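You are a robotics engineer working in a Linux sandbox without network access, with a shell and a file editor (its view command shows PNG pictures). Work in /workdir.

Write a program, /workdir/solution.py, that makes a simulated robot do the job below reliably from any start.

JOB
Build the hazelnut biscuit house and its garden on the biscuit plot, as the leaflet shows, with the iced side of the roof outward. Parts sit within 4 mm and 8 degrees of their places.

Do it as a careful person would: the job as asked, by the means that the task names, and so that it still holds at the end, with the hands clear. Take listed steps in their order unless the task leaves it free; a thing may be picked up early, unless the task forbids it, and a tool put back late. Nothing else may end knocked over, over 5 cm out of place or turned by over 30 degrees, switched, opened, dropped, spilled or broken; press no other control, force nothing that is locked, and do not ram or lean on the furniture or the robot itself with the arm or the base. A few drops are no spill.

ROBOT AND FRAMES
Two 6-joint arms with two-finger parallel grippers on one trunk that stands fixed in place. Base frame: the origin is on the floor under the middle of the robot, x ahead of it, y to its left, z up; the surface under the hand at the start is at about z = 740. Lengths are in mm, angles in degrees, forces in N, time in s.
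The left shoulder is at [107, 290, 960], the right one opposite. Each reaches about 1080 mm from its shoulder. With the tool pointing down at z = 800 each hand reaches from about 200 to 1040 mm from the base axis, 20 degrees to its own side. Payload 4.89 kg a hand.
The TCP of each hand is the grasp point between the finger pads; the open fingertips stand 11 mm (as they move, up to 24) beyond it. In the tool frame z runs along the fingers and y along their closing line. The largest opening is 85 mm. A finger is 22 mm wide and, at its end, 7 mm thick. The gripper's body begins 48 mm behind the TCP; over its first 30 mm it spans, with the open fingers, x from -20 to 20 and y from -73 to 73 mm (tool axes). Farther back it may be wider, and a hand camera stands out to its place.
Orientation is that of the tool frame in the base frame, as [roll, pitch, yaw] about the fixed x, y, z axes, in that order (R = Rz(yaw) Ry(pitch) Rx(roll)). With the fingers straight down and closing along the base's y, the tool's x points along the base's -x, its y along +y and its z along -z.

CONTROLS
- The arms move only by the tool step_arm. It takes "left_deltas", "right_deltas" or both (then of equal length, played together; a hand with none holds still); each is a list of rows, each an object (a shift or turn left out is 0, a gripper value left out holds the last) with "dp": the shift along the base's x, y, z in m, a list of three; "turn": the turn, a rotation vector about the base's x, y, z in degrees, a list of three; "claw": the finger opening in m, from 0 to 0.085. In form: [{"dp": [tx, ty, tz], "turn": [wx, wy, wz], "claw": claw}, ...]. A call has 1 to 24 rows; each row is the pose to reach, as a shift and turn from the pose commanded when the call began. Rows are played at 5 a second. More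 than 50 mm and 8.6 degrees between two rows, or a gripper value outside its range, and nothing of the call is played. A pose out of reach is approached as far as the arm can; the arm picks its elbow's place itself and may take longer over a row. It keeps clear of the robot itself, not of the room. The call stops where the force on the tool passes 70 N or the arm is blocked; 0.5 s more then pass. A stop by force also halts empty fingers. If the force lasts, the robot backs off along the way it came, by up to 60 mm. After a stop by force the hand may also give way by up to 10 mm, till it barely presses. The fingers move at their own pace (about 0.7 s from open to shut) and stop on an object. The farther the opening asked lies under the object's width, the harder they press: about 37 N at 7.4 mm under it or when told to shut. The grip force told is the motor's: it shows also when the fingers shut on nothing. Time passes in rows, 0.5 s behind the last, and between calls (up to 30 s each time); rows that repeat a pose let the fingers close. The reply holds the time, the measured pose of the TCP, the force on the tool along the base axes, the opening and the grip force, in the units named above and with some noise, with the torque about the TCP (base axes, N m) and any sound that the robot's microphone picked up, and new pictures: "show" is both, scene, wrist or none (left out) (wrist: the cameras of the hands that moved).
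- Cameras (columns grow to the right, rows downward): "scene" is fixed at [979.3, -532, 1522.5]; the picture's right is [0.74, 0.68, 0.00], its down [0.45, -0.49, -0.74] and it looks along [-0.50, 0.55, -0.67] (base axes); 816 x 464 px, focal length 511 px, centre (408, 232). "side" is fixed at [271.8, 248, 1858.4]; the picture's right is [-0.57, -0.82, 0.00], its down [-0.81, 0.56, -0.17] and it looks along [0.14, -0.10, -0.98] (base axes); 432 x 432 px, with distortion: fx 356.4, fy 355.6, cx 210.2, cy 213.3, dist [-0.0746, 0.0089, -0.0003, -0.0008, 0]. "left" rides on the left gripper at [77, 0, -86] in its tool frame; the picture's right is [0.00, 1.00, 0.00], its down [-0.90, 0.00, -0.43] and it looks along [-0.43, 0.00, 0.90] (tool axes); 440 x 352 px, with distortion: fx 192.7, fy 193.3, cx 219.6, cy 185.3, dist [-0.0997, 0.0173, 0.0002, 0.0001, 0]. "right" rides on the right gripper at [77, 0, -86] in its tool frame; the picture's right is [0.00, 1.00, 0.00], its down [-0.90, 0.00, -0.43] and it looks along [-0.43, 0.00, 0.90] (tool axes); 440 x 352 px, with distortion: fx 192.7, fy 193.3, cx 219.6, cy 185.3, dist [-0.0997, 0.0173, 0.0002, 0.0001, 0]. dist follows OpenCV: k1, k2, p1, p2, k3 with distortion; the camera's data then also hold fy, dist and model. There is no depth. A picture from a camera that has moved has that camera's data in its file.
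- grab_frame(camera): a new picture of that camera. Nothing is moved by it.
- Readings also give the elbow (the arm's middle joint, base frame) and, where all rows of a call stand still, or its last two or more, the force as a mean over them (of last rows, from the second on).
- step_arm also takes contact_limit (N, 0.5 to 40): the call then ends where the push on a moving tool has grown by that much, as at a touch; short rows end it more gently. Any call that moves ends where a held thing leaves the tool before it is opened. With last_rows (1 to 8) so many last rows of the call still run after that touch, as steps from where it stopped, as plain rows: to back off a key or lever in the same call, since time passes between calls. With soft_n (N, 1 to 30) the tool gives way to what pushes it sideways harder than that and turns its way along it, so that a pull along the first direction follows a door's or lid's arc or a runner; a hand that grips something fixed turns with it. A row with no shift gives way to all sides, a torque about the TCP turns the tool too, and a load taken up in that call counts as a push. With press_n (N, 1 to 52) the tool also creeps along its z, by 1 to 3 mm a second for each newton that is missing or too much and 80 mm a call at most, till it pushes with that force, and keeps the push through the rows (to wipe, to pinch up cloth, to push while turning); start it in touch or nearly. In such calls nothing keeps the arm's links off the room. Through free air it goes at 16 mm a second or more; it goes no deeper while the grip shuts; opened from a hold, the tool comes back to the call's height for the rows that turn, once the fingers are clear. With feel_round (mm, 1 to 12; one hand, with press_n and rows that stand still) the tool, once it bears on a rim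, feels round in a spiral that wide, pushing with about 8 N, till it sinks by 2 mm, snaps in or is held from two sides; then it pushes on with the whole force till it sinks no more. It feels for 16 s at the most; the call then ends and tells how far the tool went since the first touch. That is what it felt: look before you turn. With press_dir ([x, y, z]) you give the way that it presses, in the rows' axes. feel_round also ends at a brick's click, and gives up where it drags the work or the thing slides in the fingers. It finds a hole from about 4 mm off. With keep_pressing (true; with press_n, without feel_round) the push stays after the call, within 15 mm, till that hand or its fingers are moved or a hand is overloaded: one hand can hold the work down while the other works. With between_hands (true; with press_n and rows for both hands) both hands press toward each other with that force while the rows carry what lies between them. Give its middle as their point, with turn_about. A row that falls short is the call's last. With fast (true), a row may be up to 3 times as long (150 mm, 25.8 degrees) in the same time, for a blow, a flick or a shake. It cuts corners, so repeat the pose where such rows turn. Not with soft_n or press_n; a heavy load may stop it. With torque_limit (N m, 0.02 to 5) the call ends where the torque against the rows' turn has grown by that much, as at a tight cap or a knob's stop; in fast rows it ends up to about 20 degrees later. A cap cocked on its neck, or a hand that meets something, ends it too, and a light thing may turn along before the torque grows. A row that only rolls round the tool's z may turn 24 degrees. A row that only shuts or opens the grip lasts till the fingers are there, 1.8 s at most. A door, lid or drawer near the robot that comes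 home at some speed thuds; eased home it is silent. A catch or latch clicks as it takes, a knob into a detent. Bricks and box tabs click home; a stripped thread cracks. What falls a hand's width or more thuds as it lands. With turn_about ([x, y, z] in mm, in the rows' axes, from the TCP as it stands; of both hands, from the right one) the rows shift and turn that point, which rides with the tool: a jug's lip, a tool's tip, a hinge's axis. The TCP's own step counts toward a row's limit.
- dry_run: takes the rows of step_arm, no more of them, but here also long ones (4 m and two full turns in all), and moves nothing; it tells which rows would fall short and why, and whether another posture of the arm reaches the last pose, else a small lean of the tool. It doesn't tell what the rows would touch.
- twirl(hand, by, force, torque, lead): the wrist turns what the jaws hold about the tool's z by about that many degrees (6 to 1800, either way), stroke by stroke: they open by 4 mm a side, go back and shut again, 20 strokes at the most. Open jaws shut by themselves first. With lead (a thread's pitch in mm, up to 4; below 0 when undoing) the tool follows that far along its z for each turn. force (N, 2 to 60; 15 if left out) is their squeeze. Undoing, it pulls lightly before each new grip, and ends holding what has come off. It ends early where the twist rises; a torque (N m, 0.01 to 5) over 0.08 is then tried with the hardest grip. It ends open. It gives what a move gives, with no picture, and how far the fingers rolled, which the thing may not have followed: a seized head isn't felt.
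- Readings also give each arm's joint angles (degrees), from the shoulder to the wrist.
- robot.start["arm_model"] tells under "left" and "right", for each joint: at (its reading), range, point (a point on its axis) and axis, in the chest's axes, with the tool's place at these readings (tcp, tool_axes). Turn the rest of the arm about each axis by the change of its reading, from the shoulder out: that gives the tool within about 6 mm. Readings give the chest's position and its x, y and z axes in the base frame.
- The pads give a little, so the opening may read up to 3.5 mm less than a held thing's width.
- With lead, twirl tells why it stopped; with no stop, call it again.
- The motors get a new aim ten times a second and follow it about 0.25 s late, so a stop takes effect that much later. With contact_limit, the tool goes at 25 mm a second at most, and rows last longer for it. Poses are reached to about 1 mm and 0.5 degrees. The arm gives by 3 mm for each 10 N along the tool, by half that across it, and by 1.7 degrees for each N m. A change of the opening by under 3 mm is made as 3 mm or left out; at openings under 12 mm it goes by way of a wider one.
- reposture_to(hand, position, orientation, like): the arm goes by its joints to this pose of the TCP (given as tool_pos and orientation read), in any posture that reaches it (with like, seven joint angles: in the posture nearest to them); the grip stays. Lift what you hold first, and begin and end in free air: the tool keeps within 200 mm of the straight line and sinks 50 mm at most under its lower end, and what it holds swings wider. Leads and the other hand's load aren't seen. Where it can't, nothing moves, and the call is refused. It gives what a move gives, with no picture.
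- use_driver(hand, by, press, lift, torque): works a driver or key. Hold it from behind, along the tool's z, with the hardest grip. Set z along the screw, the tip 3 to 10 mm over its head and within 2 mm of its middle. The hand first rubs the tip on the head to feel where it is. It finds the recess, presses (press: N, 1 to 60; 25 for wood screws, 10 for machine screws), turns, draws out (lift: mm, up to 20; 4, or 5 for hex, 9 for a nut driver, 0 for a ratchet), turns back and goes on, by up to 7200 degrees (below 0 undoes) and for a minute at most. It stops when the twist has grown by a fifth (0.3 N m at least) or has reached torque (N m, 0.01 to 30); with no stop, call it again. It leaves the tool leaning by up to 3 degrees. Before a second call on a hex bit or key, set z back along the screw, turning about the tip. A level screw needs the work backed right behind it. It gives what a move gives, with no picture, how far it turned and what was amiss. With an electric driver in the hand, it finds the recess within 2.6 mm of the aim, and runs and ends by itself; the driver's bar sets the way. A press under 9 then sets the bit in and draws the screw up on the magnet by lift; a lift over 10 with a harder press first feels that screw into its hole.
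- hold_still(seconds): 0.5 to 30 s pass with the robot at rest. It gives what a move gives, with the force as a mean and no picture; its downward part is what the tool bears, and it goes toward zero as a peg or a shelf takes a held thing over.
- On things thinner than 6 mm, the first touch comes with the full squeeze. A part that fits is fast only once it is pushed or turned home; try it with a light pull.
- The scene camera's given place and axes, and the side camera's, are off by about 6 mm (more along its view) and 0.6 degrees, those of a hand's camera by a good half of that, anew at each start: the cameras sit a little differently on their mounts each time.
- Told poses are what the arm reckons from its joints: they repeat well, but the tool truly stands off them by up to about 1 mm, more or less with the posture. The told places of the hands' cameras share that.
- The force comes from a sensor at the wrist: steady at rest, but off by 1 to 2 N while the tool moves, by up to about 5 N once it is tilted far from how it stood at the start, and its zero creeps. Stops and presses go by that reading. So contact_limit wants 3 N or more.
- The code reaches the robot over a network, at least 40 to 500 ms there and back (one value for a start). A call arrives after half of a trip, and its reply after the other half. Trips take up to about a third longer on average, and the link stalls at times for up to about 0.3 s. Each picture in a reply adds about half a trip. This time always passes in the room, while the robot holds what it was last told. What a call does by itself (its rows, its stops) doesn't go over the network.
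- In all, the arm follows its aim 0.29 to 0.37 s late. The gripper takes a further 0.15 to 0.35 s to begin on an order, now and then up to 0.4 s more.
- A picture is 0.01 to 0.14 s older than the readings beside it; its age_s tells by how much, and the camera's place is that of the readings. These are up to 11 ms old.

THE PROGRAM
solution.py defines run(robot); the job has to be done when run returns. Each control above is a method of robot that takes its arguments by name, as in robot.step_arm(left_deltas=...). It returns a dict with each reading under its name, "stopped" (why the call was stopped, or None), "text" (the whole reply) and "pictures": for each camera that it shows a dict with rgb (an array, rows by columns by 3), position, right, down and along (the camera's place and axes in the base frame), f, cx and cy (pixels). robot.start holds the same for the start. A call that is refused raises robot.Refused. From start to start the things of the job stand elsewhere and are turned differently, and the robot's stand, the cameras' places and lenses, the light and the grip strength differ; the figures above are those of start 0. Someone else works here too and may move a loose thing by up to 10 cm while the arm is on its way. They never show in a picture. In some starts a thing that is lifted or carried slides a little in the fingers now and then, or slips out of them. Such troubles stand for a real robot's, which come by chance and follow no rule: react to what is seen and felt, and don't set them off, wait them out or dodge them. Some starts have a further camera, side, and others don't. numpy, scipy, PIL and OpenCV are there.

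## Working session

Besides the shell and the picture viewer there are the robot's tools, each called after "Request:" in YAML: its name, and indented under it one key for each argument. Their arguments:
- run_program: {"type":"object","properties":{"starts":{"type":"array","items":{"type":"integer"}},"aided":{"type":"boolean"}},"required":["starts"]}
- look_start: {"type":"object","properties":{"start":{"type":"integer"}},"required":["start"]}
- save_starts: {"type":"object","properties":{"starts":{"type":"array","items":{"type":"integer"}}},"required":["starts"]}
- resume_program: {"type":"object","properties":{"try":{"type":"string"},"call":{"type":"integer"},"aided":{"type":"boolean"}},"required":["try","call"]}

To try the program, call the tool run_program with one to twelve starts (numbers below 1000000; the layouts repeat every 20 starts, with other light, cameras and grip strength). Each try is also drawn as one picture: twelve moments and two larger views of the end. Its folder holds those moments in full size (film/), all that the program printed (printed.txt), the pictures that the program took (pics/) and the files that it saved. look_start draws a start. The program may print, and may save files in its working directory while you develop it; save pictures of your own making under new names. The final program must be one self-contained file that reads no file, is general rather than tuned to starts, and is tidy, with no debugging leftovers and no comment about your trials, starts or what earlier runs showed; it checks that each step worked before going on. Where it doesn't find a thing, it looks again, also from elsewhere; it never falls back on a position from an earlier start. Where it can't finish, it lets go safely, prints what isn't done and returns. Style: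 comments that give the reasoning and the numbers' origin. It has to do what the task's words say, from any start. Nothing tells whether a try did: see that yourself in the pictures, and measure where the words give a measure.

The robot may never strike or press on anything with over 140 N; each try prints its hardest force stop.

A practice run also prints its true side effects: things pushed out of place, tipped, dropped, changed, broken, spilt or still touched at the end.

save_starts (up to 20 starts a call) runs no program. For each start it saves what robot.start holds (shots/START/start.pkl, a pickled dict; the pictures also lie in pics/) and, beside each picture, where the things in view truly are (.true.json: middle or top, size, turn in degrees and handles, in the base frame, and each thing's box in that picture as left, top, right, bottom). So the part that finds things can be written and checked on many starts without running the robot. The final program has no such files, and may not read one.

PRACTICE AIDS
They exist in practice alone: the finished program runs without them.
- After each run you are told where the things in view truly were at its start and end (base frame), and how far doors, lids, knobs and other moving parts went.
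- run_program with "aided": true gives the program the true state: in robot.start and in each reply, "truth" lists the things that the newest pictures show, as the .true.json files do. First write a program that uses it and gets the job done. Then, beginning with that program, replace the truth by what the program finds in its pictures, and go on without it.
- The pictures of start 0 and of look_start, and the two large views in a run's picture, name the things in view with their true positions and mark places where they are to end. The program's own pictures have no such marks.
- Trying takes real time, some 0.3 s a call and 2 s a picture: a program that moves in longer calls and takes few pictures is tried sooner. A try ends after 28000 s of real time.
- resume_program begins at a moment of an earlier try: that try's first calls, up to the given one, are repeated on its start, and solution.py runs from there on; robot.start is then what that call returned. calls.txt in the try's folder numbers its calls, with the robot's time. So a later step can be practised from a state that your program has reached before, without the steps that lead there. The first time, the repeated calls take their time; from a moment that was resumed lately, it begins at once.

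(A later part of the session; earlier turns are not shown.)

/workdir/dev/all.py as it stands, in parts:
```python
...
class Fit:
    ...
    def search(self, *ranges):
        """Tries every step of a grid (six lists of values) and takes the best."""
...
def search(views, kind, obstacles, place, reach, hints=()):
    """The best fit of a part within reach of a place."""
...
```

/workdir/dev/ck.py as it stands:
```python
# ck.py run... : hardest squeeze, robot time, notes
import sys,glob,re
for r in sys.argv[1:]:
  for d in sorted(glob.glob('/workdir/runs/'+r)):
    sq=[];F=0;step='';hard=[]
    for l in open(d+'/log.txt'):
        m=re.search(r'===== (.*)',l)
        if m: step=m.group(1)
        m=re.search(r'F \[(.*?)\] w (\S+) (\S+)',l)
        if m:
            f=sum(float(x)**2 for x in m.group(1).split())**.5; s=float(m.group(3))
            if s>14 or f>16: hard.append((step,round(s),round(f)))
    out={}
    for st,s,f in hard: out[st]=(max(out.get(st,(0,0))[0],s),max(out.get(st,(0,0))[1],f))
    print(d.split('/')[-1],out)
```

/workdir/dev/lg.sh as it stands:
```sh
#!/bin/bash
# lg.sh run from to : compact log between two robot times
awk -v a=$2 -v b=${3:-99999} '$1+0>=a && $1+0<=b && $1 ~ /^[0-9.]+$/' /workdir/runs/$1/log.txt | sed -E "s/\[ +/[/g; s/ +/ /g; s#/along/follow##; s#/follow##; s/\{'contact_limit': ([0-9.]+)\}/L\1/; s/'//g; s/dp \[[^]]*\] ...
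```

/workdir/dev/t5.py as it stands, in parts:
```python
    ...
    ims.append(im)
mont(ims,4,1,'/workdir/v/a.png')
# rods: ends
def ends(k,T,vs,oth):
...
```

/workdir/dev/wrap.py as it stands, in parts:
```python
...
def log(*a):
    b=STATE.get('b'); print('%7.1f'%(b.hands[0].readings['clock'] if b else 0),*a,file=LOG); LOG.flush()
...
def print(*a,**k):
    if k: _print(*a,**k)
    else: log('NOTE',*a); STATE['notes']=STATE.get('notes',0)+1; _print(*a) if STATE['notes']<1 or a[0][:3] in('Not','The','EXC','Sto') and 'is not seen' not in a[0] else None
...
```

Request:
run_program:
  starts: [603,600,601,602,604,605,606,607,608,609,610,611]

```text
start 603: the program ran to its end; ended at 920 s after 615 calls; force stops 0; side effects: none; picture: runs/052_start603/film.png
truly, at the start (base frame, mm): biscuit plot middle [515.0, -68.0, 750.0], turned -97.0 degrees; biscuit wall middle [370.0, -409.0, 785.0], turned -82.0 degrees; window gable middle [623.0, -375.0, 808.0], turned -82.0 degrees; roof panel middle [521.0, -389.0, 796.0], turned 74.0 degrees; fir tree foot middle [575.0, 285.0, 775.0], turned -90.0 degrees; fir tree crown middle [626.0, 285.0, 786.0], turned -90.0 degrees; gate post middle [422.0, 315.0, 776.0], turned -90.0 degrees; biscuit wall middle [420.0, -402.0, 785.0], turned -82.0 degrees; doorway gable middle [572.0, -382.0, 808.0], turned -82.0 degrees; roof panel middle [471.0, -395.0, 796.0], turned 74.0 degrees; fir tree foot middle [575.0, 185.0, 775.0], turned -90.0 degrees; fir tree crown middle [626.0, 185.0, 786.0], turned -90.0 degrees; gate post middle [371.0, 315.0, 776.0], turned -90.0 degrees; biscuit fence middle [524.0, 285.0, 768.0], turned -90.0 degrees; biscuit fence middle [524.0, 185.0, 768.0], turned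 -90.0 degrees; biscuit fence middle [473.0, 285.0, 768.0], turned -90.0 degrees
truly, at the end (base frame, mm): biscuit plot middle [515.0, -68.0, 750.0], turned -97.0 degrees; biscuit wall middle [536.0, -21.0, 788.0], turned -7.0 degrees; window gable middle [575.0, -74.0, 820.0], turned -97.0 degrees; roof panel middle [534.0, -30.0, 847.0], turned -97.0 degrees; fir tree foot middle [589.0, 36.0, 779.0], turned -97.0 degrees; fir tree crown middle [588.0, 36.0, 798.0], turned -7.0 degrees; gate post middle [420.0, -29.0, 778.0], turned -142.0 degrees; biscuit wall middle [525.0, -117.0, 788.0], turned -7.0 degrees; doorway gable middle [484.0, -62.0, 820.0], turned -97.0 degrees; roof panel middle [526.0, -106.0, 847.0], turned 83.0 degrees; fir tree foot middle [561.0, -187.0, 779.0], turned -97.0 degrees; fir tree crown middle [560.0, -188.0, 798.0], turned -7.0 degrees; gate post middle [413.0, -81.0, 778.0], turned -142.0 degrees; biscuit fence middle [427.0, 29.0, 771.0], turned -97.0 degrees; biscuit fence middle [406.0, -139.0, 771.0], turned -97.0 degrees; biscuit fence middle [497.0, 68.0, 771.0], turned -7.0 degrees
The house and its garden are built.

start 600: the program ran to its end; ended at 913 s after 602 calls; force stops 0; side effects: none; picture: runs/052_start600/film.png
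truly, at the start (base frame, mm): biscuit plot middle [512.0, -42.0, 750.0], turned 179.0 degrees; biscuit wall middle [382.0, -300.0, 785.0], turned -87.0 degrees; window gable middle [637.0, -285.0, 808.0], turned -87.0 degrees; roof panel middle [535.0, -291.0, 796.0], turned 70.0 degrees; fir tree foot middle [578.0, 338.0, 775.0], turned -91.0 degrees; fir tree crown middle [629.0, 336.0, 786.0], turned -91.0 degrees; gate post middle [426.0, 371.0, 776.0], turned -91.0 degrees; biscuit wall middle [433.0, -297.0, 785.0], turned -87.0 degrees; doorway gable middle [586.0, -288.0, 808.0], turned -87.0 degrees; roof panel middle [484.0, -294.0, 796.0], turned 70.0 degrees; fir tree foot middle [576.0, 238.0, 775.0], turned -91.0 degrees; fir tree crown middle [627.0, 236.0, 786.0], turned -91.0 degrees; gate post middle [375.0, 373.0, 776.0], turned -91.0 degrees; biscuit fence middle [527.0, 339.0, 768.0], turned -91.0 degrees; biscuit fence middle [525.0, 239.0, 768.0], turned -91.0 degrees; biscuit fence middle [476.0, 340.0, 768.0], turned -91.0 degrees
truly, at the end (base frame, mm): biscuit plot middle [512.0, -42.0, 750.0], turned 179.0 degrees; biscuit wall middle [560.0, -57.0, 788.0], turned -91.0 degrees; window gable middle [512.0, -103.0, 820.0], turned -1.0 degrees; roof panel middle [551.0, -56.0, 847.0], turned 179.0 degrees; fir tree foot middle [623.0, -104.0, 779.0], turned 179.0 degrees; fir tree crown middle [399.0, -100.0, 798.0], turned -91.0 degrees; gate post middle [540.0, 58.0, 778.0], turned -90.0 degrees; biscuit wall middle [464.0, -56.0, 788.0], turned -91.0 degrees; doorway gable middle [513.0, -10.0, 820.0], turned -1.0 degrees; roof panel middle [474.0, -56.0, 847.0], turned -1.0 degrees; fir tree foot middle [399.0, -100.0, 778.0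], turned 179.0 degrees; fir tree crown middle [623.0, -104.0, 798.0], turned -91.0 degrees; gate post middle [488.0, 59.0, 778.0], turned -91.0 degrees; biscuit fence middle [645.0, -9.0, 771.0], turned -91.0 degrees; biscuit fence middle [599.0, 56.0, 771.0], turned 179.0 degrees; biscuit fence middle [381.0, -5.0, 771.0], turned -91.0 degrees
The house and its garden are built.

start 601: the program ran to its end; ended at 957 s after 622 calls; force stops 0; side effects: none; picture: runs/052_start601/film.png
truly, at the start (base frame, mm): biscuit plot middle [471.0, 86.0, 750.0], turned -96.0 degrees; biscuit wall middle [328.0, -214.0, 785.0], turned -96.0 degrees; window gable middle [582.0, -240.0, 808.0], turned -96.0 degrees; roof panel middle [480.0, -230.0, 796.0], turned 61.0 degrees; fir tree foot middle [525.0, 435.0, 775.0], turned -90.0 degrees; fir tree crown middle [576.0, 435.0, 786.0], turned -90.0 degrees; gate post middle [372.0, 465.0, 776.0], turned -90.0 degrees; biscuit wall middle [379.0, -219.0, 785.0], turned -96.0 degrees; doorway gable middle [531.0, -235.0, 808.0], turned -96.0 degrees; roof panel middle [430.0, -225.0, 796.0], turned 61.0 degrees; fir tree foot middle [525.0, 335.0, 775.0], turned -90.0 degrees; fir tree crown middle [576.0, 335.0, 786.0], turned -90.0 degrees; gate post middle [321.0, 465.0, 776.0], turned -90.0 degrees; biscuit fence middle [474.0, 435.0, 768.0], turned -90.0 degrees; biscuit fence middle [474.0, 335.0, 768.0], turned -90.0 degrees; biscuit fence middle [423.0, 435.0, 768.0], turned -90.0 degrees
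truly, at the end (base frame, mm): biscuit plot middle [471.0, 86.0, 750.0], turned -96.0 degrees; biscuit wall middle [490.0, 133.0, 788.0], turned 174.0 degrees; window gable middle [531.0, 81.0, 820.0], turned -96.0 degrees; roof panel middle [488.0, 124.0, 847.0], turned -96.0 degrees; fir tree foot middle [542.0, 192.0, 779.0], turned -95.0 degrees; fir tree crown middle [542.0, 191.0, 798.0], turned -5.0 degrees; gate post middle [374.0, 121.0, 778.0], turned -96.0 degrees; biscuit wall middle [481.0, 37.0, 788.0], turned 174.0 degrees; doorway gable middle [439.0, 90.0, 820.0], turned -96.0 degrees; roof panel middle [482.0, 48.0, 847.0], turned 84.0 degrees; fir tree foot middle [520.0, -31.0, 779.0], turned -96.0 degrees; fir tree crown middle [520.0, -31.0, 798.0], turned -6.0 degrees; gate post middle [369.0, 70.0, 778.0], turned 129.0 degrees; biscuit fence middle [449.0, 221.0, 771.0], turned -5.0 degrees; biscuit fence middle [364.0, 11.0, 771.0], turned -95.0 degrees; biscuit fence middle [381.0, 181.0, 771.0], turned -96.0 degrees
The house and its garden are built.

start 602: the program ran to its end; ended at 1023 s after 664 calls; force stops 0; side effects: none; picture: runs/052_start602/film.png
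truly, at the start (base frame, mm): biscuit plot middle [635.0, -74.0, 750.0], turned 90.0 degrees; biscuit wall middle [469.0, -351.0, 785.0], turned -89.0 degrees; window gable middle [724.0, -347.0, 808.0], turned -89.0 degrees; roof panel middle [622.0, -349.0, 796.0], turned 68.0 degrees; fir tree foot middle [675.0, 285.0, 775.0], turned -90.0 degrees; fir tree crown middle [726.0, 285.0, 786.0], turned -90.0 degrees; gate post middle [522.0, 315.0, 776.0], turned -90.0 degrees; biscuit wall middle [520.0, -350.0, 785.0], turned -89.0 degrees; doorway gable middle [673.0, -348.0, 808.0], turned -89.0 degrees; roof panel middle [571.0, -349.0, 796.0], turned 68.0 degrees; fir tree foot middle [675.0, 185.0, 775.0], turned -90.0 degrees; fir tree crown middle [726.0, 185.0, 786.0], turned -90.0 degrees; gate post middle [471.0, 315.0, 776.0], turned -90.0 degrees; biscuit fence middle [624.0, 285.0, 768.0], turned -90.0 degrees; biscuit fence middle [624.0, 185.0, 768.0], turned -90.0 degrees; biscuit fence middle [573.0, 285.0, 768.0], turned -90.0 degrees
truly, at the end (base frame, mm): biscuit plot middle [635.0, -74.0, 750.0], turned 90.0 degrees; biscuit wall middle [619.0, -122.0, 788.0], turned 0.0 degrees; window gable middle [573.0, -75.0, 820.0], turned -90.0 degrees; roof panel middle [620.0, -113.0, 847.0], turned 90.0 degrees; fir tree foot middle [575.0, -187.0, 779.0], turned -90.0 degrees; fir tree crown middle [576.0, -187.0, 798.0], turned 179.0 degrees; gate post middle [735.0, -101.0, 778.0], turned -90.0 degrees; biscuit wall middle [620.0, -26.0, 788.0], turned 0.0 degrees; doorway gable middle [666.0, -75.0, 820.0], turned -90.0 degrees; roof panel middle [619.0, -36.0, 847.0], turned -90.0 degrees; fir tree foot middle [576.0, 38.0, 779.0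], turned -91.0 degrees; fir tree crown middle [576.0, 38.0, 798.0], turned -1.0 degrees; gate post middle [735.0, -48.0, 778.0], turned -89.0 degrees; biscuit fence middle [669.0, -207.0, 771.0], turned -1.0 degrees; biscuit fence middle [671.0, 58.0, 771.0], turned -1.0 degrees; biscuit fence middle [736.0, 11.0, 771.0], turned -91.0 degrees
The house and its garden are built.

start 604: the program ran to its end; ended at 1027 s after 676 calls; force stops 0; side effects: none; picture: runs/052_start604/film.png
truly, at the start (base frame, mm): biscuit plot middle [536.0, -92.0, 750.0], turned -175.0 degrees; biscuit wall middle [380.0, -381.0, 785.0], turned -81.0 degrees; window gable middle [632.0, -342.0, 808.0], turned -81.0 degrees; roof panel middle [532.0, -358.0, 796.0], turned 76.0 degrees; fir tree foot middle [580.0, 286.0, 775.0], turned -92.0 degrees; fir tree crown middle [631.0, 284.0, 786.0], turned -92.0 degrees; gate post middle [429.0, 321.0, 776.0], turned -92.0 degrees; biscuit wall middle [431.0, -373.0, 785.0], turned -81.0 degrees; doorway gable middle [582.0, -350.0, 808.0], turned -81.0 degrees; roof panel middle [481.0, -365.0, 796.0], turned 76.0 degrees; fir tree foot middle [577.0, 186.0, 775.0], turned -92.0 degrees; fir tree crown middle [628.0, 184.0, 786.0], turned -92.0 degrees; gate post middle [378.0, 323.0, 776.0], turned -92.0 degrees; biscuit fence middle [529.0, 288.0, 768.0], turned -92.0 degrees; biscuit fence middle [526.0, 188.0, 768.0], turned -92.0 degrees; biscuit fence middle [478.0, 289.0, 768.0], turned -92.0 degrees
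truly, at the end (base frame, mm): biscuit plot middle [536.0, -92.0, 750.0], turned -175.0 degrees; biscuit wall middle [586.0, -102.0, 788.0], turned -85.0 degrees; window gable middle [542.0, -152.0, 820.0], turned 5.0 degrees; roof panel middle [577.0, -103.0, 847.0], turned -175.0 degrees; fir tree foot middle [653.0, -142.0, 779.0], turned -175.0 degrees; fir tree crown middle [653.0, -142.0, 798.0], turned -85.0 degrees; gate post middle [553.0, 10.0, 778.0], turned -85.0 degrees; biscuit wall middle [490.0, -110.0, 788.0], turned -85.0 degrees; doorway gable middle [535.0, -60.0, 820.0], turned 5.0 degrees; roof panel middle [500.0, -109.0, 847.0], turned 5.0 degrees; fir tree foot middle [429.0, -161.0, 779.0], turned -175.0 degrees; fir tree crown middle [430.0, -160.0, 798.0], turned -85.0 degrees; gate post middle [502.0, 6.0, 778.0], turned -85.0 degrees; biscuit fence middle [665.0, -47.0, 771.0], turned -85.0 degrees; biscuit fence middle [612.0, 15.0, 771.0], turned -175.0 degrees; biscuit fence middle [402.0, -68.0, 771.0], turned -85.0 degrees
The house and its garden are built.

start 605: the program ran to its end; ended at 1007 s after 670 calls; force stops 0; side effects: none; picture: runs/052_start605/film.png
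truly, at the start (base frame, mm): biscuit plot middle [687.0, -68.0, 750.0], turned -96.0 degrees; biscuit wall middle [520.0, -381.0, 785.0], turned -86.0 degrees; window gable middle [774.0, -365.0, 808.0], turned -86.0 degrees; roof panel middle [672.0, -371.0, 796.0], turned 71.0 degrees; fir tree foot middle [725.0, 285.0, 775.0], turned -90.0 degrees; fir tree crown middle [776.0, 285.0, 786.0], turned -90.0 degrees; gate post middle [572.0, 315.0, 776.0], turned -90.0 degrees; biscuit wall middle [571.0, -378.0, 785.0], turned -86.0 degrees; doorway gable middle [723.0, -368.0, 808.0], turned -86.0 degrees; roof panel middle [622.0, -374.0, 796.0], turned 71.0 degrees; fir tree foot middle [725.0, 185.0, 775.0], turned -90.0 degrees; fir tree crown middle [776.0, 185.0, 786.0], turned -90.0 degrees; gate post middle [521.0, 315.0, 776.0], turned -90.0 degrees; biscuit fence middle [674.0, 285.0, 768.0], turned -90.0 degrees; biscuit fence middle [674.0, 185.0, 768.0], turned -90.0 degrees; biscuit fence middle [623.0, 285.0, 768.0], turned -90.0 degrees
truly, at the end (base frame, mm): biscuit plot middle [687.0, -68.0, 750.0], turned -96.0 degrees; biscuit wall middle [707.0, -22.0, 788.0], turned -6.0 degrees; window gable middle [748.0, -74.0, 820.0], turned -96.0 degrees; roof panel middle [706.0, -31.0, 847.0], turned -96.0 degrees; fir tree foot middle [757.0, 38.0, 779.0], turned -95.0 degrees; fir tree crown middle [757.0, 38.0, 798.0], turned -5.0 degrees; gate post middle [590.0, -33.0, 778.0], turned -95.0 degrees; biscuit wall middle [698.0, -117.0, 788.0], turned -6.0 degrees; doorway gable middle [657.0, -64.0, 820.0], turned -96.0 degrees; roof panel middle [699.0, -107.0, 847.0], turned 84.0 degrees; fir tree foot middle [735.0, -186.0, 779.0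], turned -96.0 degrees; fir tree crown middle [735.0, -186.0, 798.0], turned -5.0 degrees; gate post middle [585.0, -84.0, 778.0], turned -141.0 degrees; biscuit fence middle [664.0, 67.0, 771.0], turned -6.0 degrees; biscuit fence middle [579.0, -144.0, 771.0], turned -96.0 degrees; biscuit fence middle [639.0, -197.0, 771.0], turned 174.0 degrees
The house and its garden are built.

start 606: the program ran to its end; ended at 1015 s after 667 calls; force stops 0; side effects: none; picture: runs/052_start606/film.png
truly, at the start (base frame, mm): biscuit plot middle [497.0, 47.0, 750.0], turned -11.0 degrees; biscuit wall middle [371.0, -248.0, 785.0], turned -86.0 degrees; window gable middle [625.0, -231.0, 808.0], turned -86.0 degrees; roof panel middle [524.0, -237.0, 796.0], turned 71.0 degrees; fir tree foot middle [583.0, 387.0, 775.0], turned -94.0 degrees; fir tree crown middle [634.0, 383.0, 786.0], turned -94.0 degrees; gate post middle [432.0, 428.0, 776.0], turned -94.0 degrees; biscuit wall middle [422.0, -244.0, 785.0], turned -86.0 degrees; doorway gable middle [575.0, -234.0, 808.0], turned -86.0 degrees; roof panel middle [473.0, -241.0, 796.0], turned 71.0 degrees; fir tree foot middle [575.0, 287.0, 775.0], turned -94.0 degrees; fir tree crown middle [626.0, 284.0, 786.0], turned -94.0 degrees; gate post middle [381.0, 432.0, 776.0], turned -94.0 degrees; biscuit fence middle [532.0, 391.0, 768.0], turned -94.0 degrees; biscuit fence middle [524.0, 291.0, 768.0], turned -94.0 degrees; biscuit fence middle [481.0, 395.0, 768.0], turned -94.0 degrees
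truly, at the end (base frame, mm): biscuit plot middle [497.0, 47.0, 750.0], turned -11.0 degrees; biscuit wall middle [453.0, 71.0, 788.0], turned -101.0 degrees; window gable middle [509.0, 106.0, 820.0], turned -11.0 degrees; roof panel middle [537.0, 53.0, 847.0], turned 169.0 degrees; fir tree foot middle [398.0, 126.0, 779.0], turned -12.0 degrees; fir tree crown middle [399.0, 126.0, 798.0], turned -101.0 degrees; gate post middle [453.0, -46.0, 778.0], turned -101.0 degrees; biscuit wall middle [547.0, 52.0, 788.0], turned -101.0 degrees; doorway gable middle [490.0, 16.0, 820.0], turned -11.0 degrees; roof panel middle [462.0, 70.0, 847.0], turned -11.0 degrees; fir tree foot middle [619.0, 84.0, 779.0], turned -11.0 degrees; fir tree crown middle [619.0, 84.0, 798.0], turned -102.0 degrees; gate post middle [504.0, -56.0, 778.0], turned -101.0 degrees; biscuit fence middle [621.0, -13.0, 771.0], turned -101.0 degrees; biscuit fence middle [561.0, -68.0, 771.0], turned -11.0 degrees; biscuit fence middle [361.0, 37.0, 771.0], turned -102.0 degrees
The house and its garden are built.

start 607: the program ran to its end; ended at 879 s after 587 calls; force stops 0; side effects: none; picture: runs/052_start607/film.png
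truly, at the start (base frame, mm): biscuit plot middle [518.0, -85.0, 750.0], turned -15.0 degrees; biscuit wall middle [380.0, -462.0, 785.0], turned -72.0 degrees; window gable middle [622.0, -383.0, 808.0], turned -72.0 degrees; roof panel middle [525.0, -415.0, 796.0], turned 85.0 degrees; fir tree foot middle [575.0, 285.0, 775.0], turned -90.0 degrees; fir tree crown middle [626.0, 285.0, 786.0], turned -90.0 degrees; gate post middle [422.0, 315.0, 776.0], turned -90.0 degrees; biscuit wall middle [428.0, -446.0, 785.0], turned -72.0 degrees; doorway gable middle [574.0, -399.0, 808.0], turned -72.0 degrees; roof panel middle [477.0, -430.0, 796.0], turned 85.0 degrees; fir tree foot middle [575.0, 185.0, 775.0], turned -90.0 degrees; fir tree crown middle [626.0, 185.0, 786.0], turned -90.0 degrees; gate post middle [371.0, 315.0, 776.0], turned -90.0 degrees; biscuit fence middle [524.0, 285.0, 768.0], turned -90.0 degrees; biscuit fence middle [524.0, 185.0, 768.0], turned -90.0 degrees; biscuit fence middle [473.0, 285.0, 768.0], turned -90.0 degrees
truly, at the end (base frame, mm): biscuit plot middle [518.0, -85.0, 750.0], turned -15.0 degrees; biscuit wall middle [476.0, -58.0, 788.0], turned -105.0 degrees; window gable middle [534.0, -26.0, 820.0], turned -15.0 degrees; roof panel middle [485.0, -61.0, 847.0], turned -15.0 degrees; fir tree foot middle [425.0, 2.0, 779.0], turned -15.0 degrees; fir tree crown middle [425.0, 2.0, 798.0], turned -105.0 degrees; gate post middle [466.0, -175.0, 778.0], turned -106.0 degrees; biscuit wall middle [569.0, -83.0, 788.0], turned -106.0 degrees; doorway gable middle [510.0, -115.0, 820.0], turned -15.0 degrees; roof panel middle [559.0, -80.0, 847.0], turned 165.0 degrees; fir tree foot middle [642.0, -56.0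, 779.0], turned -15.0 degrees; fir tree crown middle [642.0, -57.0, 798.0], turned -105.0 degrees; gate post middle [516.0, -188.0, 778.0], turned -106.0 degrees; biscuit fence middle [635.0, -154.0, 771.0], turned -106.0 degrees; biscuit fence middle [573.0, -204.0, 771.0], turned -16.0 degrees; biscuit fence middle [381.0, -84.0, 771.0], turned -105.0 degrees
The house and its garden are built.

start 608: the program ran to its end; ended at 1133 s after 616 calls; force stops 0; side effects: none; picture: runs/052_start608/film.png
truly, at the start (base frame, mm): biscuit plot middle [590.0, 32.0, 750.0], turned -85.0 degrees; biscuit wall middle [479.0, -290.0, 785.0], turned -86.0 degrees; window gable middle [733.0, -271.0, 808.0], turned -86.0 degrees; roof panel middle [631.0, -279.0, 796.0], turned 71.0 degrees; fir tree foot middle [685.0, 388.0, 775.0], turned -94.0 degrees; fir tree crown middle [736.0, 384.0, 786.0], turned -94.0 degrees; gate post middle [535.0, 430.0, 776.0], turned -94.0 degrees; biscuit wall middle [530.0, -286.0, 785.0], turned -86.0 degrees; doorway gable middle [682.0, -275.0, 808.0], turned -86.0 degrees; roof panel middle [581.0, -283.0, 796.0], turned 71.0 degrees; fir tree foot middle [678.0, 289.0, 775.0], turned -94.0 degrees; fir tree crown middle [728.0, 285.0, 786.0], turned -94.0 degrees; gate post middle [484.0, 434.0, 776.0], turned -94.0 degrees; biscuit fence middle [634.0, 392.0, 768.0], turned -94.0 degrees; biscuit fence middle [627.0, 292.0, 768.0], turned -94.0 degrees; biscuit fence middle [583.0, 396.0, 768.0], turned -94.0 degrees
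truly, at the end (base frame, mm): biscuit plot middle [590.0, 32.0, 750.0], turned -85.0 degrees; biscuit wall middle [601.0, 82.0, 788.0], turned -174.0 degrees; window gable middle [651.0, 39.0, 820.0], turned -84.0 degrees; roof panel middle [610.0, -3.0, 847.0], turned 96.0 degrees; fir tree foot middle [639.0, 149.0, 779.0], turned -85.0 degrees; fir tree crown middle [640.0, 149.0, 798.0], turned -174.0 degrees; gate post middle [493.0, -4.0, 778.0], turned -174.0 degrees; biscuit wall middle [610.0, -14.0, 788.0], turned -174.0 degrees; doorway gable middle [560.0, 30.0, 820.0], turned -84.0 degrees; roof panel middle [602.0, 73.0, 847.0], turned -84.0 degrees; fir tree foot middle [660.0, -75.0, 779.0], turned -85.0 degrees; fir tree crown middle [661.0, -75.0, 798.0], turned -175.0 degrees; gate post middle [488.0, 48.0, 778.0], turned -175.0 degrees; biscuit fence middle [482.0, 108.0, 771.0], turned -84.0 degrees; biscuit fence middle [498.0, -62.0, 771.0], turned -84.0 degrees; biscuit fence middle [544.0, 160.0, 771.0], turned -175.0 degrees
The house and its garden are built.

start 609: the program ran to its end; ended at 1089 s after 687 calls; force stops 0; side effects: none; picture: runs/052_start609/film.png
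truly, at the start (base frame, mm): biscuit plot middle [498.0, -70.0, 750.0], turned -90.0 degrees; biscuit wall middle [369.0, -391.0, 785.0], turned -89.0 degrees; window gable middle [624.0, -385.0, 808.0], turned -89.0 degrees; roof panel middle [522.0, -387.0, 796.0], turned 68.0 degrees; fir tree foot middle [574.0, 285.0, 775.0], turned -90.0 degrees; fir tree crown middle [625.0, 285.0, 786.0], turned -90.0 degrees; gate post middle [421.0, 315.0, 776.0], turned -90.0 degrees; biscuit wall middle [420.0, -389.0, 785.0], turned -89.0 degrees; doorway gable middle [573.0, -386.0, 808.0], turned -89.0 degrees; roof panel middle [471.0, -388.0, 796.0], turned 68.0 degrees; fir tree foot middle [574.0, 185.0, 775.0], turned -90.0 degrees; fir tree crown middle [625.0, 185.0, 786.0], turned -90.0 degrees; gate post middle [370.0, 315.0, 776.0], turned -90.0 degrees; biscuit fence middle [523.0, 285.0, 768.0], turned -90.0 degrees; biscuit fence middle [523.0, 185.0, 768.0], turned -90.0 degrees; biscuit fence middle [472.0, 285.0, 768.0], turned -90.0 degrees
truly, at the end (base frame, mm): biscuit plot middle [498.0, -70.0, 750.0], turned -90.0 degrees; biscuit wall middle [513.0, -21.0, 788.0], turned 0.0 degrees; window gable middle [559.0, -68.0, 820.0], turned -90.0 degrees; roof panel middle [512.0, -30.0, 847.0], turned -90.0 degrees; fir tree foot middle [558.0, 42.0, 779.0], turned -90.0 degrees; fir tree crown middle [557.0, 41.0, 798.0], turned 0.0 degrees; gate post middle [398.0, -43.0, 778.0], turned -135.0 degrees; biscuit wall middle [512.0, -117.0, 788.0], turned 0.0 degrees; doorway gable middle [467.0, -68.0, 820.0], turned -90.0 degrees; roof panel middle [514.0, -107.0, 847.0], turned 90.0 degrees; fir tree foot middle [558.0, -182.0, 779.0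], turned -90.0 degrees; fir tree crown middle [557.0, -182.0, 798.0], turned 0.0 degrees; gate post middle [398.0, -95.0, 778.0], turned -135.0 degrees; biscuit fence middle [398.0, 15.0, 771.0], turned -90.0 degrees; biscuit fence middle [399.0, -155.0, 771.0], turned -91.0 degrees; biscuit fence middle [464.0, 62.0, 771.0], turned 0.0 degrees
The house and its garden are built.

start 610: the program ran to its end; ended at 1072 s after 662 calls; force stops 0; side effects: none; picture: runs/052_start610/film.png
truly, at the start (base frame, mm): biscuit plot middle [481.0, -22.0, 750.0], turned -91.0 degrees; biscuit wall middle [371.0, -328.0, 785.0], turned -87.0 degrees; window gable middle [626.0, -316.0, 808.0], turned -87.0 degrees; roof panel middle [524.0, -321.0, 796.0], turned 70.0 degrees; fir tree foot middle [575.0, 335.0, 775.0], turned -90.0 degrees; fir tree crown middle [626.0, 335.0, 786.0], turned -90.0 degrees; gate post middle [422.0, 365.0, 776.0], turned -90.0 degrees; biscuit wall middle [422.0, -326.0, 785.0], turned -87.0 degrees; doorway gable middle [575.0, -319.0, 808.0], turned -87.0 degrees; roof panel middle [473.0, -323.0, 796.0], turned 70.0 degrees; fir tree foot middle [575.0, 235.0, 775.0], turned -90.0 degrees; fir tree crown middle [626.0, 235.0, 786.0], turned -90.0 degrees; gate post middle [371.0, 365.0, 776.0], turned -90.0 degrees; biscuit fence middle [524.0, 335.0, 768.0], turned -90.0 degrees; biscuit fence middle [524.0, 235.0, 768.0], turned -90.0 degrees; biscuit fence middle [473.0, 335.0, 768.0], turned -90.0 degrees
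truly, at the end (base frame, mm): biscuit plot middle [481.0, -22.0, 750.0], turned -91.0 degrees; biscuit wall middle [496.0, 26.0, 788.0], turned -1.0 degrees; window gable middle [542.0, -22.0, 820.0], turned -91.0 degrees; roof panel middle [494.0, -60.0, 847.0], turned 89.0 degrees; fir tree foot middle [543.0, 89.0, 779.0], turned -92.0 degrees; fir tree crown middle [543.0, 90.0, 798.0], turned -1.0 degrees; gate post middle [382.0, 5.0, 778.0], turned -136.0 degrees; biscuit wall middle [495.0, -70.0, 788.0], turned -1.0 degrees; doorway gable middle [450.0, -20.0, 820.0], turned -91.0 degrees; roof panel middle [496.0, 17.0, 847.0], turned -91.0 degrees; fir tree foot middle [540.0, -135.0, 779.0], turned -91.0 degrees; fir tree crown middle [539.0, -136.0, 798.0], turned -1.0 degrees; gate post middle [380.0, -46.0, 778.0], turned -136.0 degrees; biscuit fence middle [383.0, 65.0, 771.0], turned -92.0 degrees; biscuit fence middle [379.0, -106.0, 771.0], turned -92.0 degrees; biscuit fence middle [449.0, 111.0, 771.0], turned -1.0 degrees
The house and its garden are built.

start 611: the program ran to its end; ended at 1009 s after 587 calls; force stops 0; side effects: none; picture: runs/052_start611/film.png
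truly, at the start (base frame, mm): biscuit plot middle [611.0, -31.0, 750.0], turned -92.0 degrees; biscuit wall middle [420.0, -333.0, 785.0], turned -86.0 degrees; window gable middle [674.0, -314.0, 808.0], turned -86.0 degrees; roof panel middle [572.0, -322.0, 796.0], turned 71.0 degrees; fir tree foot middle [625.0, 335.0, 775.0], turned -90.0 degrees; fir tree crown middle [676.0, 335.0, 786.0], turned -90.0 degrees; gate post middle [472.0, 365.0, 776.0], turned -90.0 degrees; biscuit wall middle [471.0, -329.0, 785.0], turned -86.0 degrees; doorway gable middle [623.0, -318.0, 808.0], turned -86.0 degrees; roof panel middle [521.0, -326.0, 796.0], turned 71.0 degrees; fir tree foot middle [625.0, 235.0, 775.0], turned -90.0 degrees; fir tree crown middle [676.0, 235.0, 786.0], turned -90.0 degrees; gate post middle [421.0, 365.0, 776.0], turned -90.0 degrees; biscuit fence middle [574.0, 335.0, 768.0], turned -90.0 degrees; biscuit fence middle [574.0, 235.0, 768.0], turned -90.0 degrees; biscuit fence middle [523.0, 335.0, 768.0], turned -90.0 degrees
truly, at the end (base frame, mm): biscuit plot middle [611.0, -31.0, 750.0], turned -92.0 degrees; biscuit wall middle [629.0, 15.0, 788.0], turned -3.0 degrees; window gable middle [673.0, -35.0, 820.0], turned -93.0 degrees; roof panel middle [628.0, 6.0, 847.0], turned -93.0 degrees; fir tree foot middle [676.0, 78.0, 779.0], turned -93.0 degrees; fir tree crown middle [675.0, 78.0, 798.0], turned -2.0 degrees; gate post middle [512.0, -2.0, 778.0], turned -138.0 degrees; biscuit wall middle [624.0, -81.0, 788.0], turned -3.0 degrees; doorway gable middle [580.0, -30.0, 820.0], turned -93.0 degrees; roof panel middle [625.0, -70.0, 847.0], turned 87.0 degrees; fir tree foot middle [666.0, -147.0, 779.0], turned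 -93.0 degrees; fir tree crown middle [665.0, -147.0, 798.0], turned -3.0 degrees; gate post middle [510.0, -53.0, 778.0], turned -137.0 degrees; biscuit fence middle [582.0, 101.0, 771.0], turned -3.0 degrees; biscuit fence middle [570.0, -162.0, 771.0], turned 177.0 degrees; biscuit fence middle [515.0, 58.0, 771.0], turned -93.0 degrees
The house and its garden are built.
```

```bash
cd /workdir/dev; python notes.py '052*' | grep -v "^[0-9]* [a-z ]*:$" | grep -v "^[0-9]* right gate post: The house"; python ck.py '052*' | cut -c1-260; ls /workdir/runs/052_start600/pics | tail -4; cat /workdir/runs/052_start600/pics/$(ls /workdir/runs/052_start600/pics | grep json | grep -v true | tail -1) | cut -c1-400 | head -20
```

```text
052_start600
052_start601
052_start602
851 right gate post: SLIP F118(z776 y0.0) The house and its garden are built
052_start603
052_start604
052_start605
240 door: The door AMISS F51(z773 y0.0)
052_start606
052_start607
052_start608
963 right gate post: SLIP F118(z778 y0.0) The house and its garden are built
052_start609
052_start610
052_start611
052_start600 {}
052_start601 {'right side fence': (27, 1)}
052_start602 {'right gate post': (31, 0)}
052_start603 {}
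052_start604 {'left wall': (28, 1)}
052_start605 {'left wall': (23, 1), 'left fir foot': (25, 2)}
052_start606 {}
052_start607 {}
052_start608 {}
052_start609 {'right wall': (21, 1), 'doorway gable': (21, 1), 'window gable': (21, 2), 'door': (20, 3), 'left roof panel': (20, 4), 'left fir foot': (21, 1), 'right fir foot': (21, 4), 'left fir crown': (21, 2), 'right fir crown': (21, 1), 'left side fence': 
052_start610 {'window gable': (23, 2), 'door': (21, 2), 'left fir foot': (24, 1), 'left fir crown': (24, 1)}
052_start611 {}
650_right.json
650_right.png
653_right.json
653_right.png
{"position": [363.4, -154.7, 986.1], "right": [-0.1078, 0.8963, 0.4302], "down": [0.6202, -0.2776, 0.7337], "along": [0.777, 0.3459, -0.5259], "f": 192.7, "cx": 219.6, "cy": 185.3, "fy": 193.3, "dist": [-0.0997, 0.0173, 0.0002, 0.0001, 0], "model": "radial", "age_s": 0.032}
```

```bash
cd /workdir/dev; cat > ends.py <<'E'
# ends.py RUN : crops of the last check's pictures of every start of a run
import sys,glob,json,cv2,numpy as np
ims=[]
for d in sorted(glob.glob(f'/workdir/runs/{sys.argv[1]}*')):
    fs=sorted(glob.glob(d+'/pics/*_left.png')+glob.glob(d+'/pics/*_right.png'),key=lambda f:int(f.split('/')[-1].split('_')[0]))[-4:]
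    row=[]
    for f in fs:
        im=cv2.imread(f)[25:225,105:335]; row.append(im)
    cv2.putText(row[0],d.split('start')[-1],(3,16),0,.55,(0,0,255),2)
    ims.append(np.hstack(row))
while len(ims)%2: ims.append(0*ims[0])
out=np.vstack([np.hstack(ims[k:k+2]) for k in range(0,len(ims),2)])
cv2.imwrite('/workdir/v/a.png',out); print(out.shape)
E
./py ends.py 052
```

```text
(1200, 1840, 3)
```

View /workdir/v/a.png

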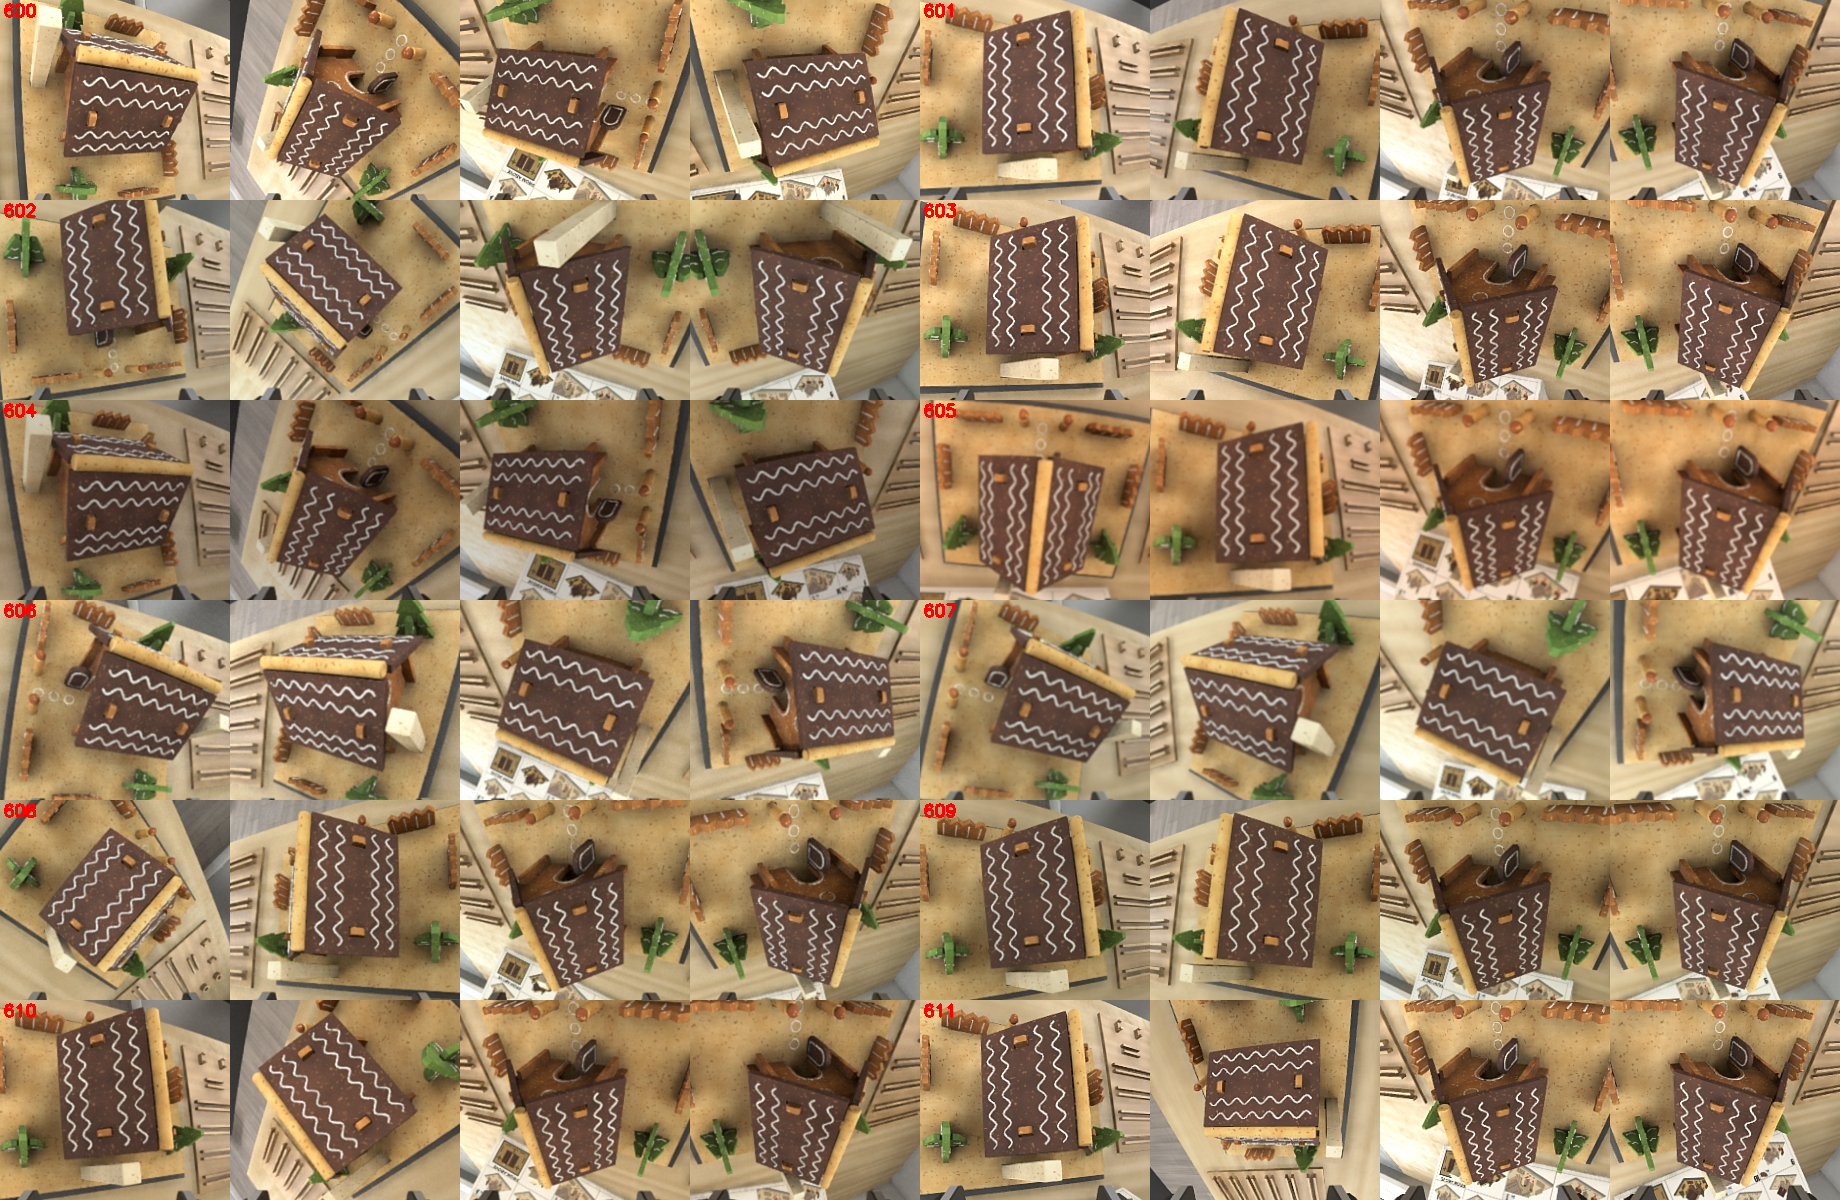

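```bash
cd /workdir/dev; for s in 602 608; do t=$(grep -a "slipped" /workdir/runs/052_start$s/log.txt | head -1 | awk '{print $1}'); W=175 ./lg.sh 052_start$s $(echo "$t-22" | bc 2>/dev/null || python -c "print($t-22)") $t | grep -v picture | tail -9; echo; done; F=1 W=190 ./lg.sh 052_start605 262 295 | head -30;  W=150 ./lg.sh 052_start608 0 2000 | awk '{if(NR>1 && $1-p>14) print p, $0; p=$1}' | cut -c1-120
```

```text
 876.2 #572 l grip/fingers 2 -> [471. 314.7 809.8] [-179.8 0. -180. ] F [0.1 -0.2 0.1] w 12.1 2.9 
 877.5 #573 l grip/fingers 2 -> [471. 314.7 809.8] [-179.8 0. -180. ] F [0.2 -0.2 -0.1] w 18.4 0.0 
 879.0 #574 l grip/fingers 2 -> [471. 314.7 809.8] [-179.8 0. -180. ] F [0.3 -0.1 0.2] w 12.1 2.8 
 880.7 #575 l grip/fingers 2 -> [471. 314.7 809.8] [-179.8 0. -180. ] F [0.3 -0.2 0.2] w 18.4 0.1 
 882.2 #576 l grip/fingers 2 -> [471. 314.7 809.8] [-179.8 0. -180. ] F [0.2 -0.3 0. ] w 11.6 30.9 
 883.7 #577 l straight 4 -> [471.2 314.7 832.2] [-179.8 0. -180. ] F [0.3 -0.4 -0.1] w 10.9 0.0 stopped in row 3 (left hand): the held thing left the tool; the commanded pose 
 884.7 !!!!! TROUBLE the post slipped out of the fingers
 884.7 NOTE Right gate post: the post slipped out of the fingers.
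 884.7 #578 l free_hands/fingers 2 -> [471.2 314.8 832. ] [-179.8 0. -180. ] F [0.6 -0.4 -0.1] w 16.0 0.0 

 998.1 #554 l grip/fingers 2 -> [533.7 430.4 809.8] [180. -0.1 85.9] F [-0.3 -0.2 0. ] w 18.7 0.0 
 999.7 #555 l grip/fingers 2 -> [533.7 430.4 809.8] [180. -0.1 85.9] F [-0.3 -0.1 0. ] w 12.1 10.9 
 1001.3 #556 l straight 4 -> [533.6 430.2 841.5] [180. -0.1 85.9] F [-0.5 -0.5 -0.9] w 12.1 10.6 
 1003.1 #558 l bring 24 -> [493.7 -3.2 845.1] [179.9 -0.2 5.3] F [-0.9 0. 0.2] w 12.1 10.0 
 1009.6 #559 l bring 1 -> [493.8 -3. 845.3] [179.8 -0.2 5.3] F [-0.8 0.3 0.4] w 12.1 10.8 
 1010.8 #561 l insert/feel 16 L3 -> [493.4 -2.8 811.9] [-179.8 0.2 5.8] F [-0.2 -0.5 0.2] w 20.3 0.0 stopped in row 16 (left hand): the held thing left the tool; the commanded
 1016.2 !!!!! TROUBLE the post slipped out of the fingers
 1016.2 NOTE Right gate post: the post slipped out of the fingers.
 1016.2 #562 l free_hands/fingers 2 -> [493.4 -2.8 811.9] [-179.8 0.2 5.8] F [-0.4 -0.2 0.2] w 25.0 0.1 

 263.2 #180 l grip/fingers 2 -> [571.8 213.6 791.6] [-179.6 21.8 89.9] F [2. 1.2 1.5] w 6.8 2.5 
 264.7 #181 l grip/fingers 2 -> [571.8 213.6 791.6] [-179.6 21.8 89.9] F [1.9 1.1 1.5] w 13.6 0.0 
 266.5 #182 l grip/fingers 2 -> [571.8 213.6 791.6] [-179.6 21.8 89.9] F [2.1 1.3 1.5] w 6.8 3.1 
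 268.0 #183 l straight 5 -> [571.8 213.6 836. ] [-179.7 21.8 89.9] F [1.8 0.4 0.7] w 6.8 3.2 
 269.6 #185 l bring 23 -> [629.6 -43.1 839.7] [-179.9 22.1 174.1] F [1.6 0.4 -0.7] w 6.8 2.6 
 275.2 #186 picture 39 left run/work/build/view
 275.2 fit [work, build, sight_plot] plot 1 step [-0.58 -1.21 0.12 -0.01 -0.05 0.1 ] sup 1.00 seen 132
 275.2 #187 l insert/feel 19 L3 -> [628.4 -42. 813.2] [-179.9 22.1 174.2] F [2. -0.2 -0.4] w 6.8 3.0 TOUCH 10
 277.9 #188 l straight 3 -> [628.5 -41.9 825.6] [179.8 21.7 174.1] F [1.4 -0.6 -0.6] w 6.8 2.1 
 279.2 #189 l insert/feel 14 L3 -> [628.1 -42.9 809.5] [-179.9 22.1 174.7] F [1.7 0.2 -0.1] w 6.8 3.0 TOUCH 11
 282.0 #190 l insert/feel 4 L8 -> [627.6 -42.7 804.7] [180. 22.1 174.7] F [1.3 0.1 2.1] w 6.8 2.7 
 283.4 #191 l let_go/fingers 2 -> [628.2 -43.1 803.6] [180. 22.1 174.7] F [1.1 -0.1 0.5] w 13.6 0.0 
 284.9 #192 l straight 6 -> [615.1 -40.8 835.8] [-179.9 22.1 174.7] F [1.4 -0.3 0. ] w 13.6 0.0 
 286.7 #194 l views 8 -> [641.7 0.8 887.9] [180. 22.1 174.7] F [1.2 0. -0.2] w 20.4 0.2 
 289.3 #195 picture 40 left build/close_views/views/view
 289.3 #197 l views 7 -> [633.1 -88.6 924. ] [180. 22.1 174.7] F [2. 0.4 -0.1] w 20.4 0.0 
 291.6 #198 picture 41 left build/close_views/views/view
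 291.6 fit [work, build, review] wall 1 step [1.12 -1.06 0.15 0.32 0.02 0.04] sup 0.81 seen 25
 291.6 fit [work, build, review] wall 1 step [0.93 -0.7 0.54 -0.33 -0.19 0.55] sup 0.85 seen 38
 291.6 fit [work, build, review] doorway gable 1 step [1.86 1.42 -0.18 0.5 0.02 0.22] sup 0.74 seen 148
 291.6 fit [work, build, review] window gable 1 step [0.79 0.82 -0.45 -0.14 -0.21 0.65] sup 0.86 seen 58
 291.6 fit [work, build, review] door 1 step [0.81 -1.67 10.76 0.01 -0.04 -0.13] sup 0.16 seen 69
 291.6 NOTE The door is not seen at its place.
 291.6 #200 l travel 18 -> [350.3 406.6 1099.7] [-179.9 -0.1 -179.9] F [0.5 1.3 0.2] w 85.2 0.0 
1087.0  1103.6 #601 l views 16 -> [632.6 33. 971.3] [179.8 -0.1 179.9] F [-0.5 0.1 -0.2] w 85.0 0.1 
```

```bash
cd /workdir/dev; cat > /tmp/a.py <<'E'
import glob,re,collections,numpy as np
seqs=collections.defaultdict(list)
for d in sorted(glob.glob('/workdir/runs/04[0-9]_*')+glob.glob('/workdir/runs/05*')):
    step='';cur=[]
    for l in open(d+'/log.txt',errors='ignore'):
        m=re.search(r'===== (.*)',l)
        if m: step=m.group(1).split()[-1]
        if 'grip/fingers' in l:
            m=re.search(r'\] w (\S+) (\S+)',l); cur.append(float(m.group(2)))
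        elif cur and '#' in l:
            seqs[step].append((cur[2::2],d.split('/')[-1])); cur=[]
for k,v in seqs.items():
    last=np.array([s[-1] for s,_ in v if s])
    print(k,len(last),'pcts',np.percentile(last,[5,50,80,90,97,100]).round(1),'>15:',(last>15).sum(),'>25:',(last>25).sum())
    for s,d in sorted([x for x in v if x[0]],key=lambda x:-x[0][-1])[:4]: print('     ',d,s)
E
./py /tmp/a.py | cut -c1-150
```

```text
wall 78 pcts [ 3.1  4.1 18.4 20.5 22.7 27.8] >15: 25 >25: 1
      052_start604 [27.8]
      045_start418 [23.8]
      052_start605 [22.8]
      045_start400 [1.0, 2.3, 2.8, 3.0, 2.8, 22.4]
gable 71 pcts [ 3.1  4.6 21.  22.4 23.5 25. ] >15: 29 >25: 0
      045_start404 [0.2, 2.5, 2.4, 25.0]
      040_start211 [2.6, 24.0]
      041_start207 [3.0, 2.5, 23.5]
      042_start315 [2.7, 2.6, 23.2]
door 48 pcts [ 3.1  3.7 19.2 20.6 23.1 23.5] >15: 14 >25: 0
      042_start315 [2.5, 2.2, 2.1, 23.5]
      041_start216 [2.5, 23.2]
      045_start421 [2.3, 2.5, 2.4, 23.0]
      042_start301 [2.0, 2.2, 20.8]
panel 81 pcts [ 3.1  4.2 19.1 21.  22.5 23.5] >15: 28 >25: 0
      041_start207 [2.8, 3.0, 2.8, 2.7, 23.5]
      045_start421 [2.5, 2.8, 3.0, 2.5, 23.5]
      045_start421 [2.6, 2.7, 2.9, 2.8, 22.6]
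      041_start216 [2.2, 3.0, 2.4, 2.6, 22.3]
roll 39 pcts [0.8 1.1 1.3 1.4 1.5 5.9] >15: 0 >25: 0
      040_start211 [0.6, 5.9]
      040_start213 [0.1, 1.5]
      041_start206 [0.1, 1.5]
      045_start410 [1.5]
chimney 39 pcts [2.  2.4 2.9 3.6 4.  4. ] >15: 0 >25: 0
      040_start209 [4.0]
      041_start234 [4.0]
      042_start311 [3.9]
      052_start606 [3.7]
foot 79 pcts [ 3.2  4.7 21.6 23.2 24.2 24.6] >15: 35 >25: 0
      045_start404 [1.2, 2.5, 2.4, 2.5, 24.6]
      045_start404 [2.6, 2.6, 2.9, 24.2]
      052_start605 [2.7, 3.0, 3.0, 24.2]
      041_start235 [2.8, 2.7, 2.6, 24.1]
crown 75 pcts [ 3.3  7.1 21.7 23.  23.6 24. ] >15: 37 >25: 0
      041_start207 [2.8, 2.8, 2.8, 24.0]
      041_start207 [2.4, 2.5, 23.8]
      052_start610 [2.8, 2.7, 2.8, 23.6]
      045_start421 [2.2, 2.5, 2.9, 23.4]
fence 153 pcts [ 3.1  4.  19.2 20.6 22.1 27.1] >15: 45 >25: 1
      052_start601 [27.1]
      042_start309 [3.0, 2.8, 2.8, 3.0, 23.1]
      040_start214 [2.4, 2.5, 2.7, 22.9]
      040_start214 [2.6, 2.8, 2.5, 2.8, 22.5]
post 96 pcts [ 3.1  4.   9.2  9.9 11.1 30.9] >15: 1 >25: 1
      052_start602 [2.2, 2.8, 2.9, 2.8, 30.9]
      040_start213 [2.9, 3.0, 3.0, 12.0]
      045_start404 [2.6, 2.8, 2.9, 2.8, 11.4]
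      040_start211 [2.7, 2.7, 11.0]
```

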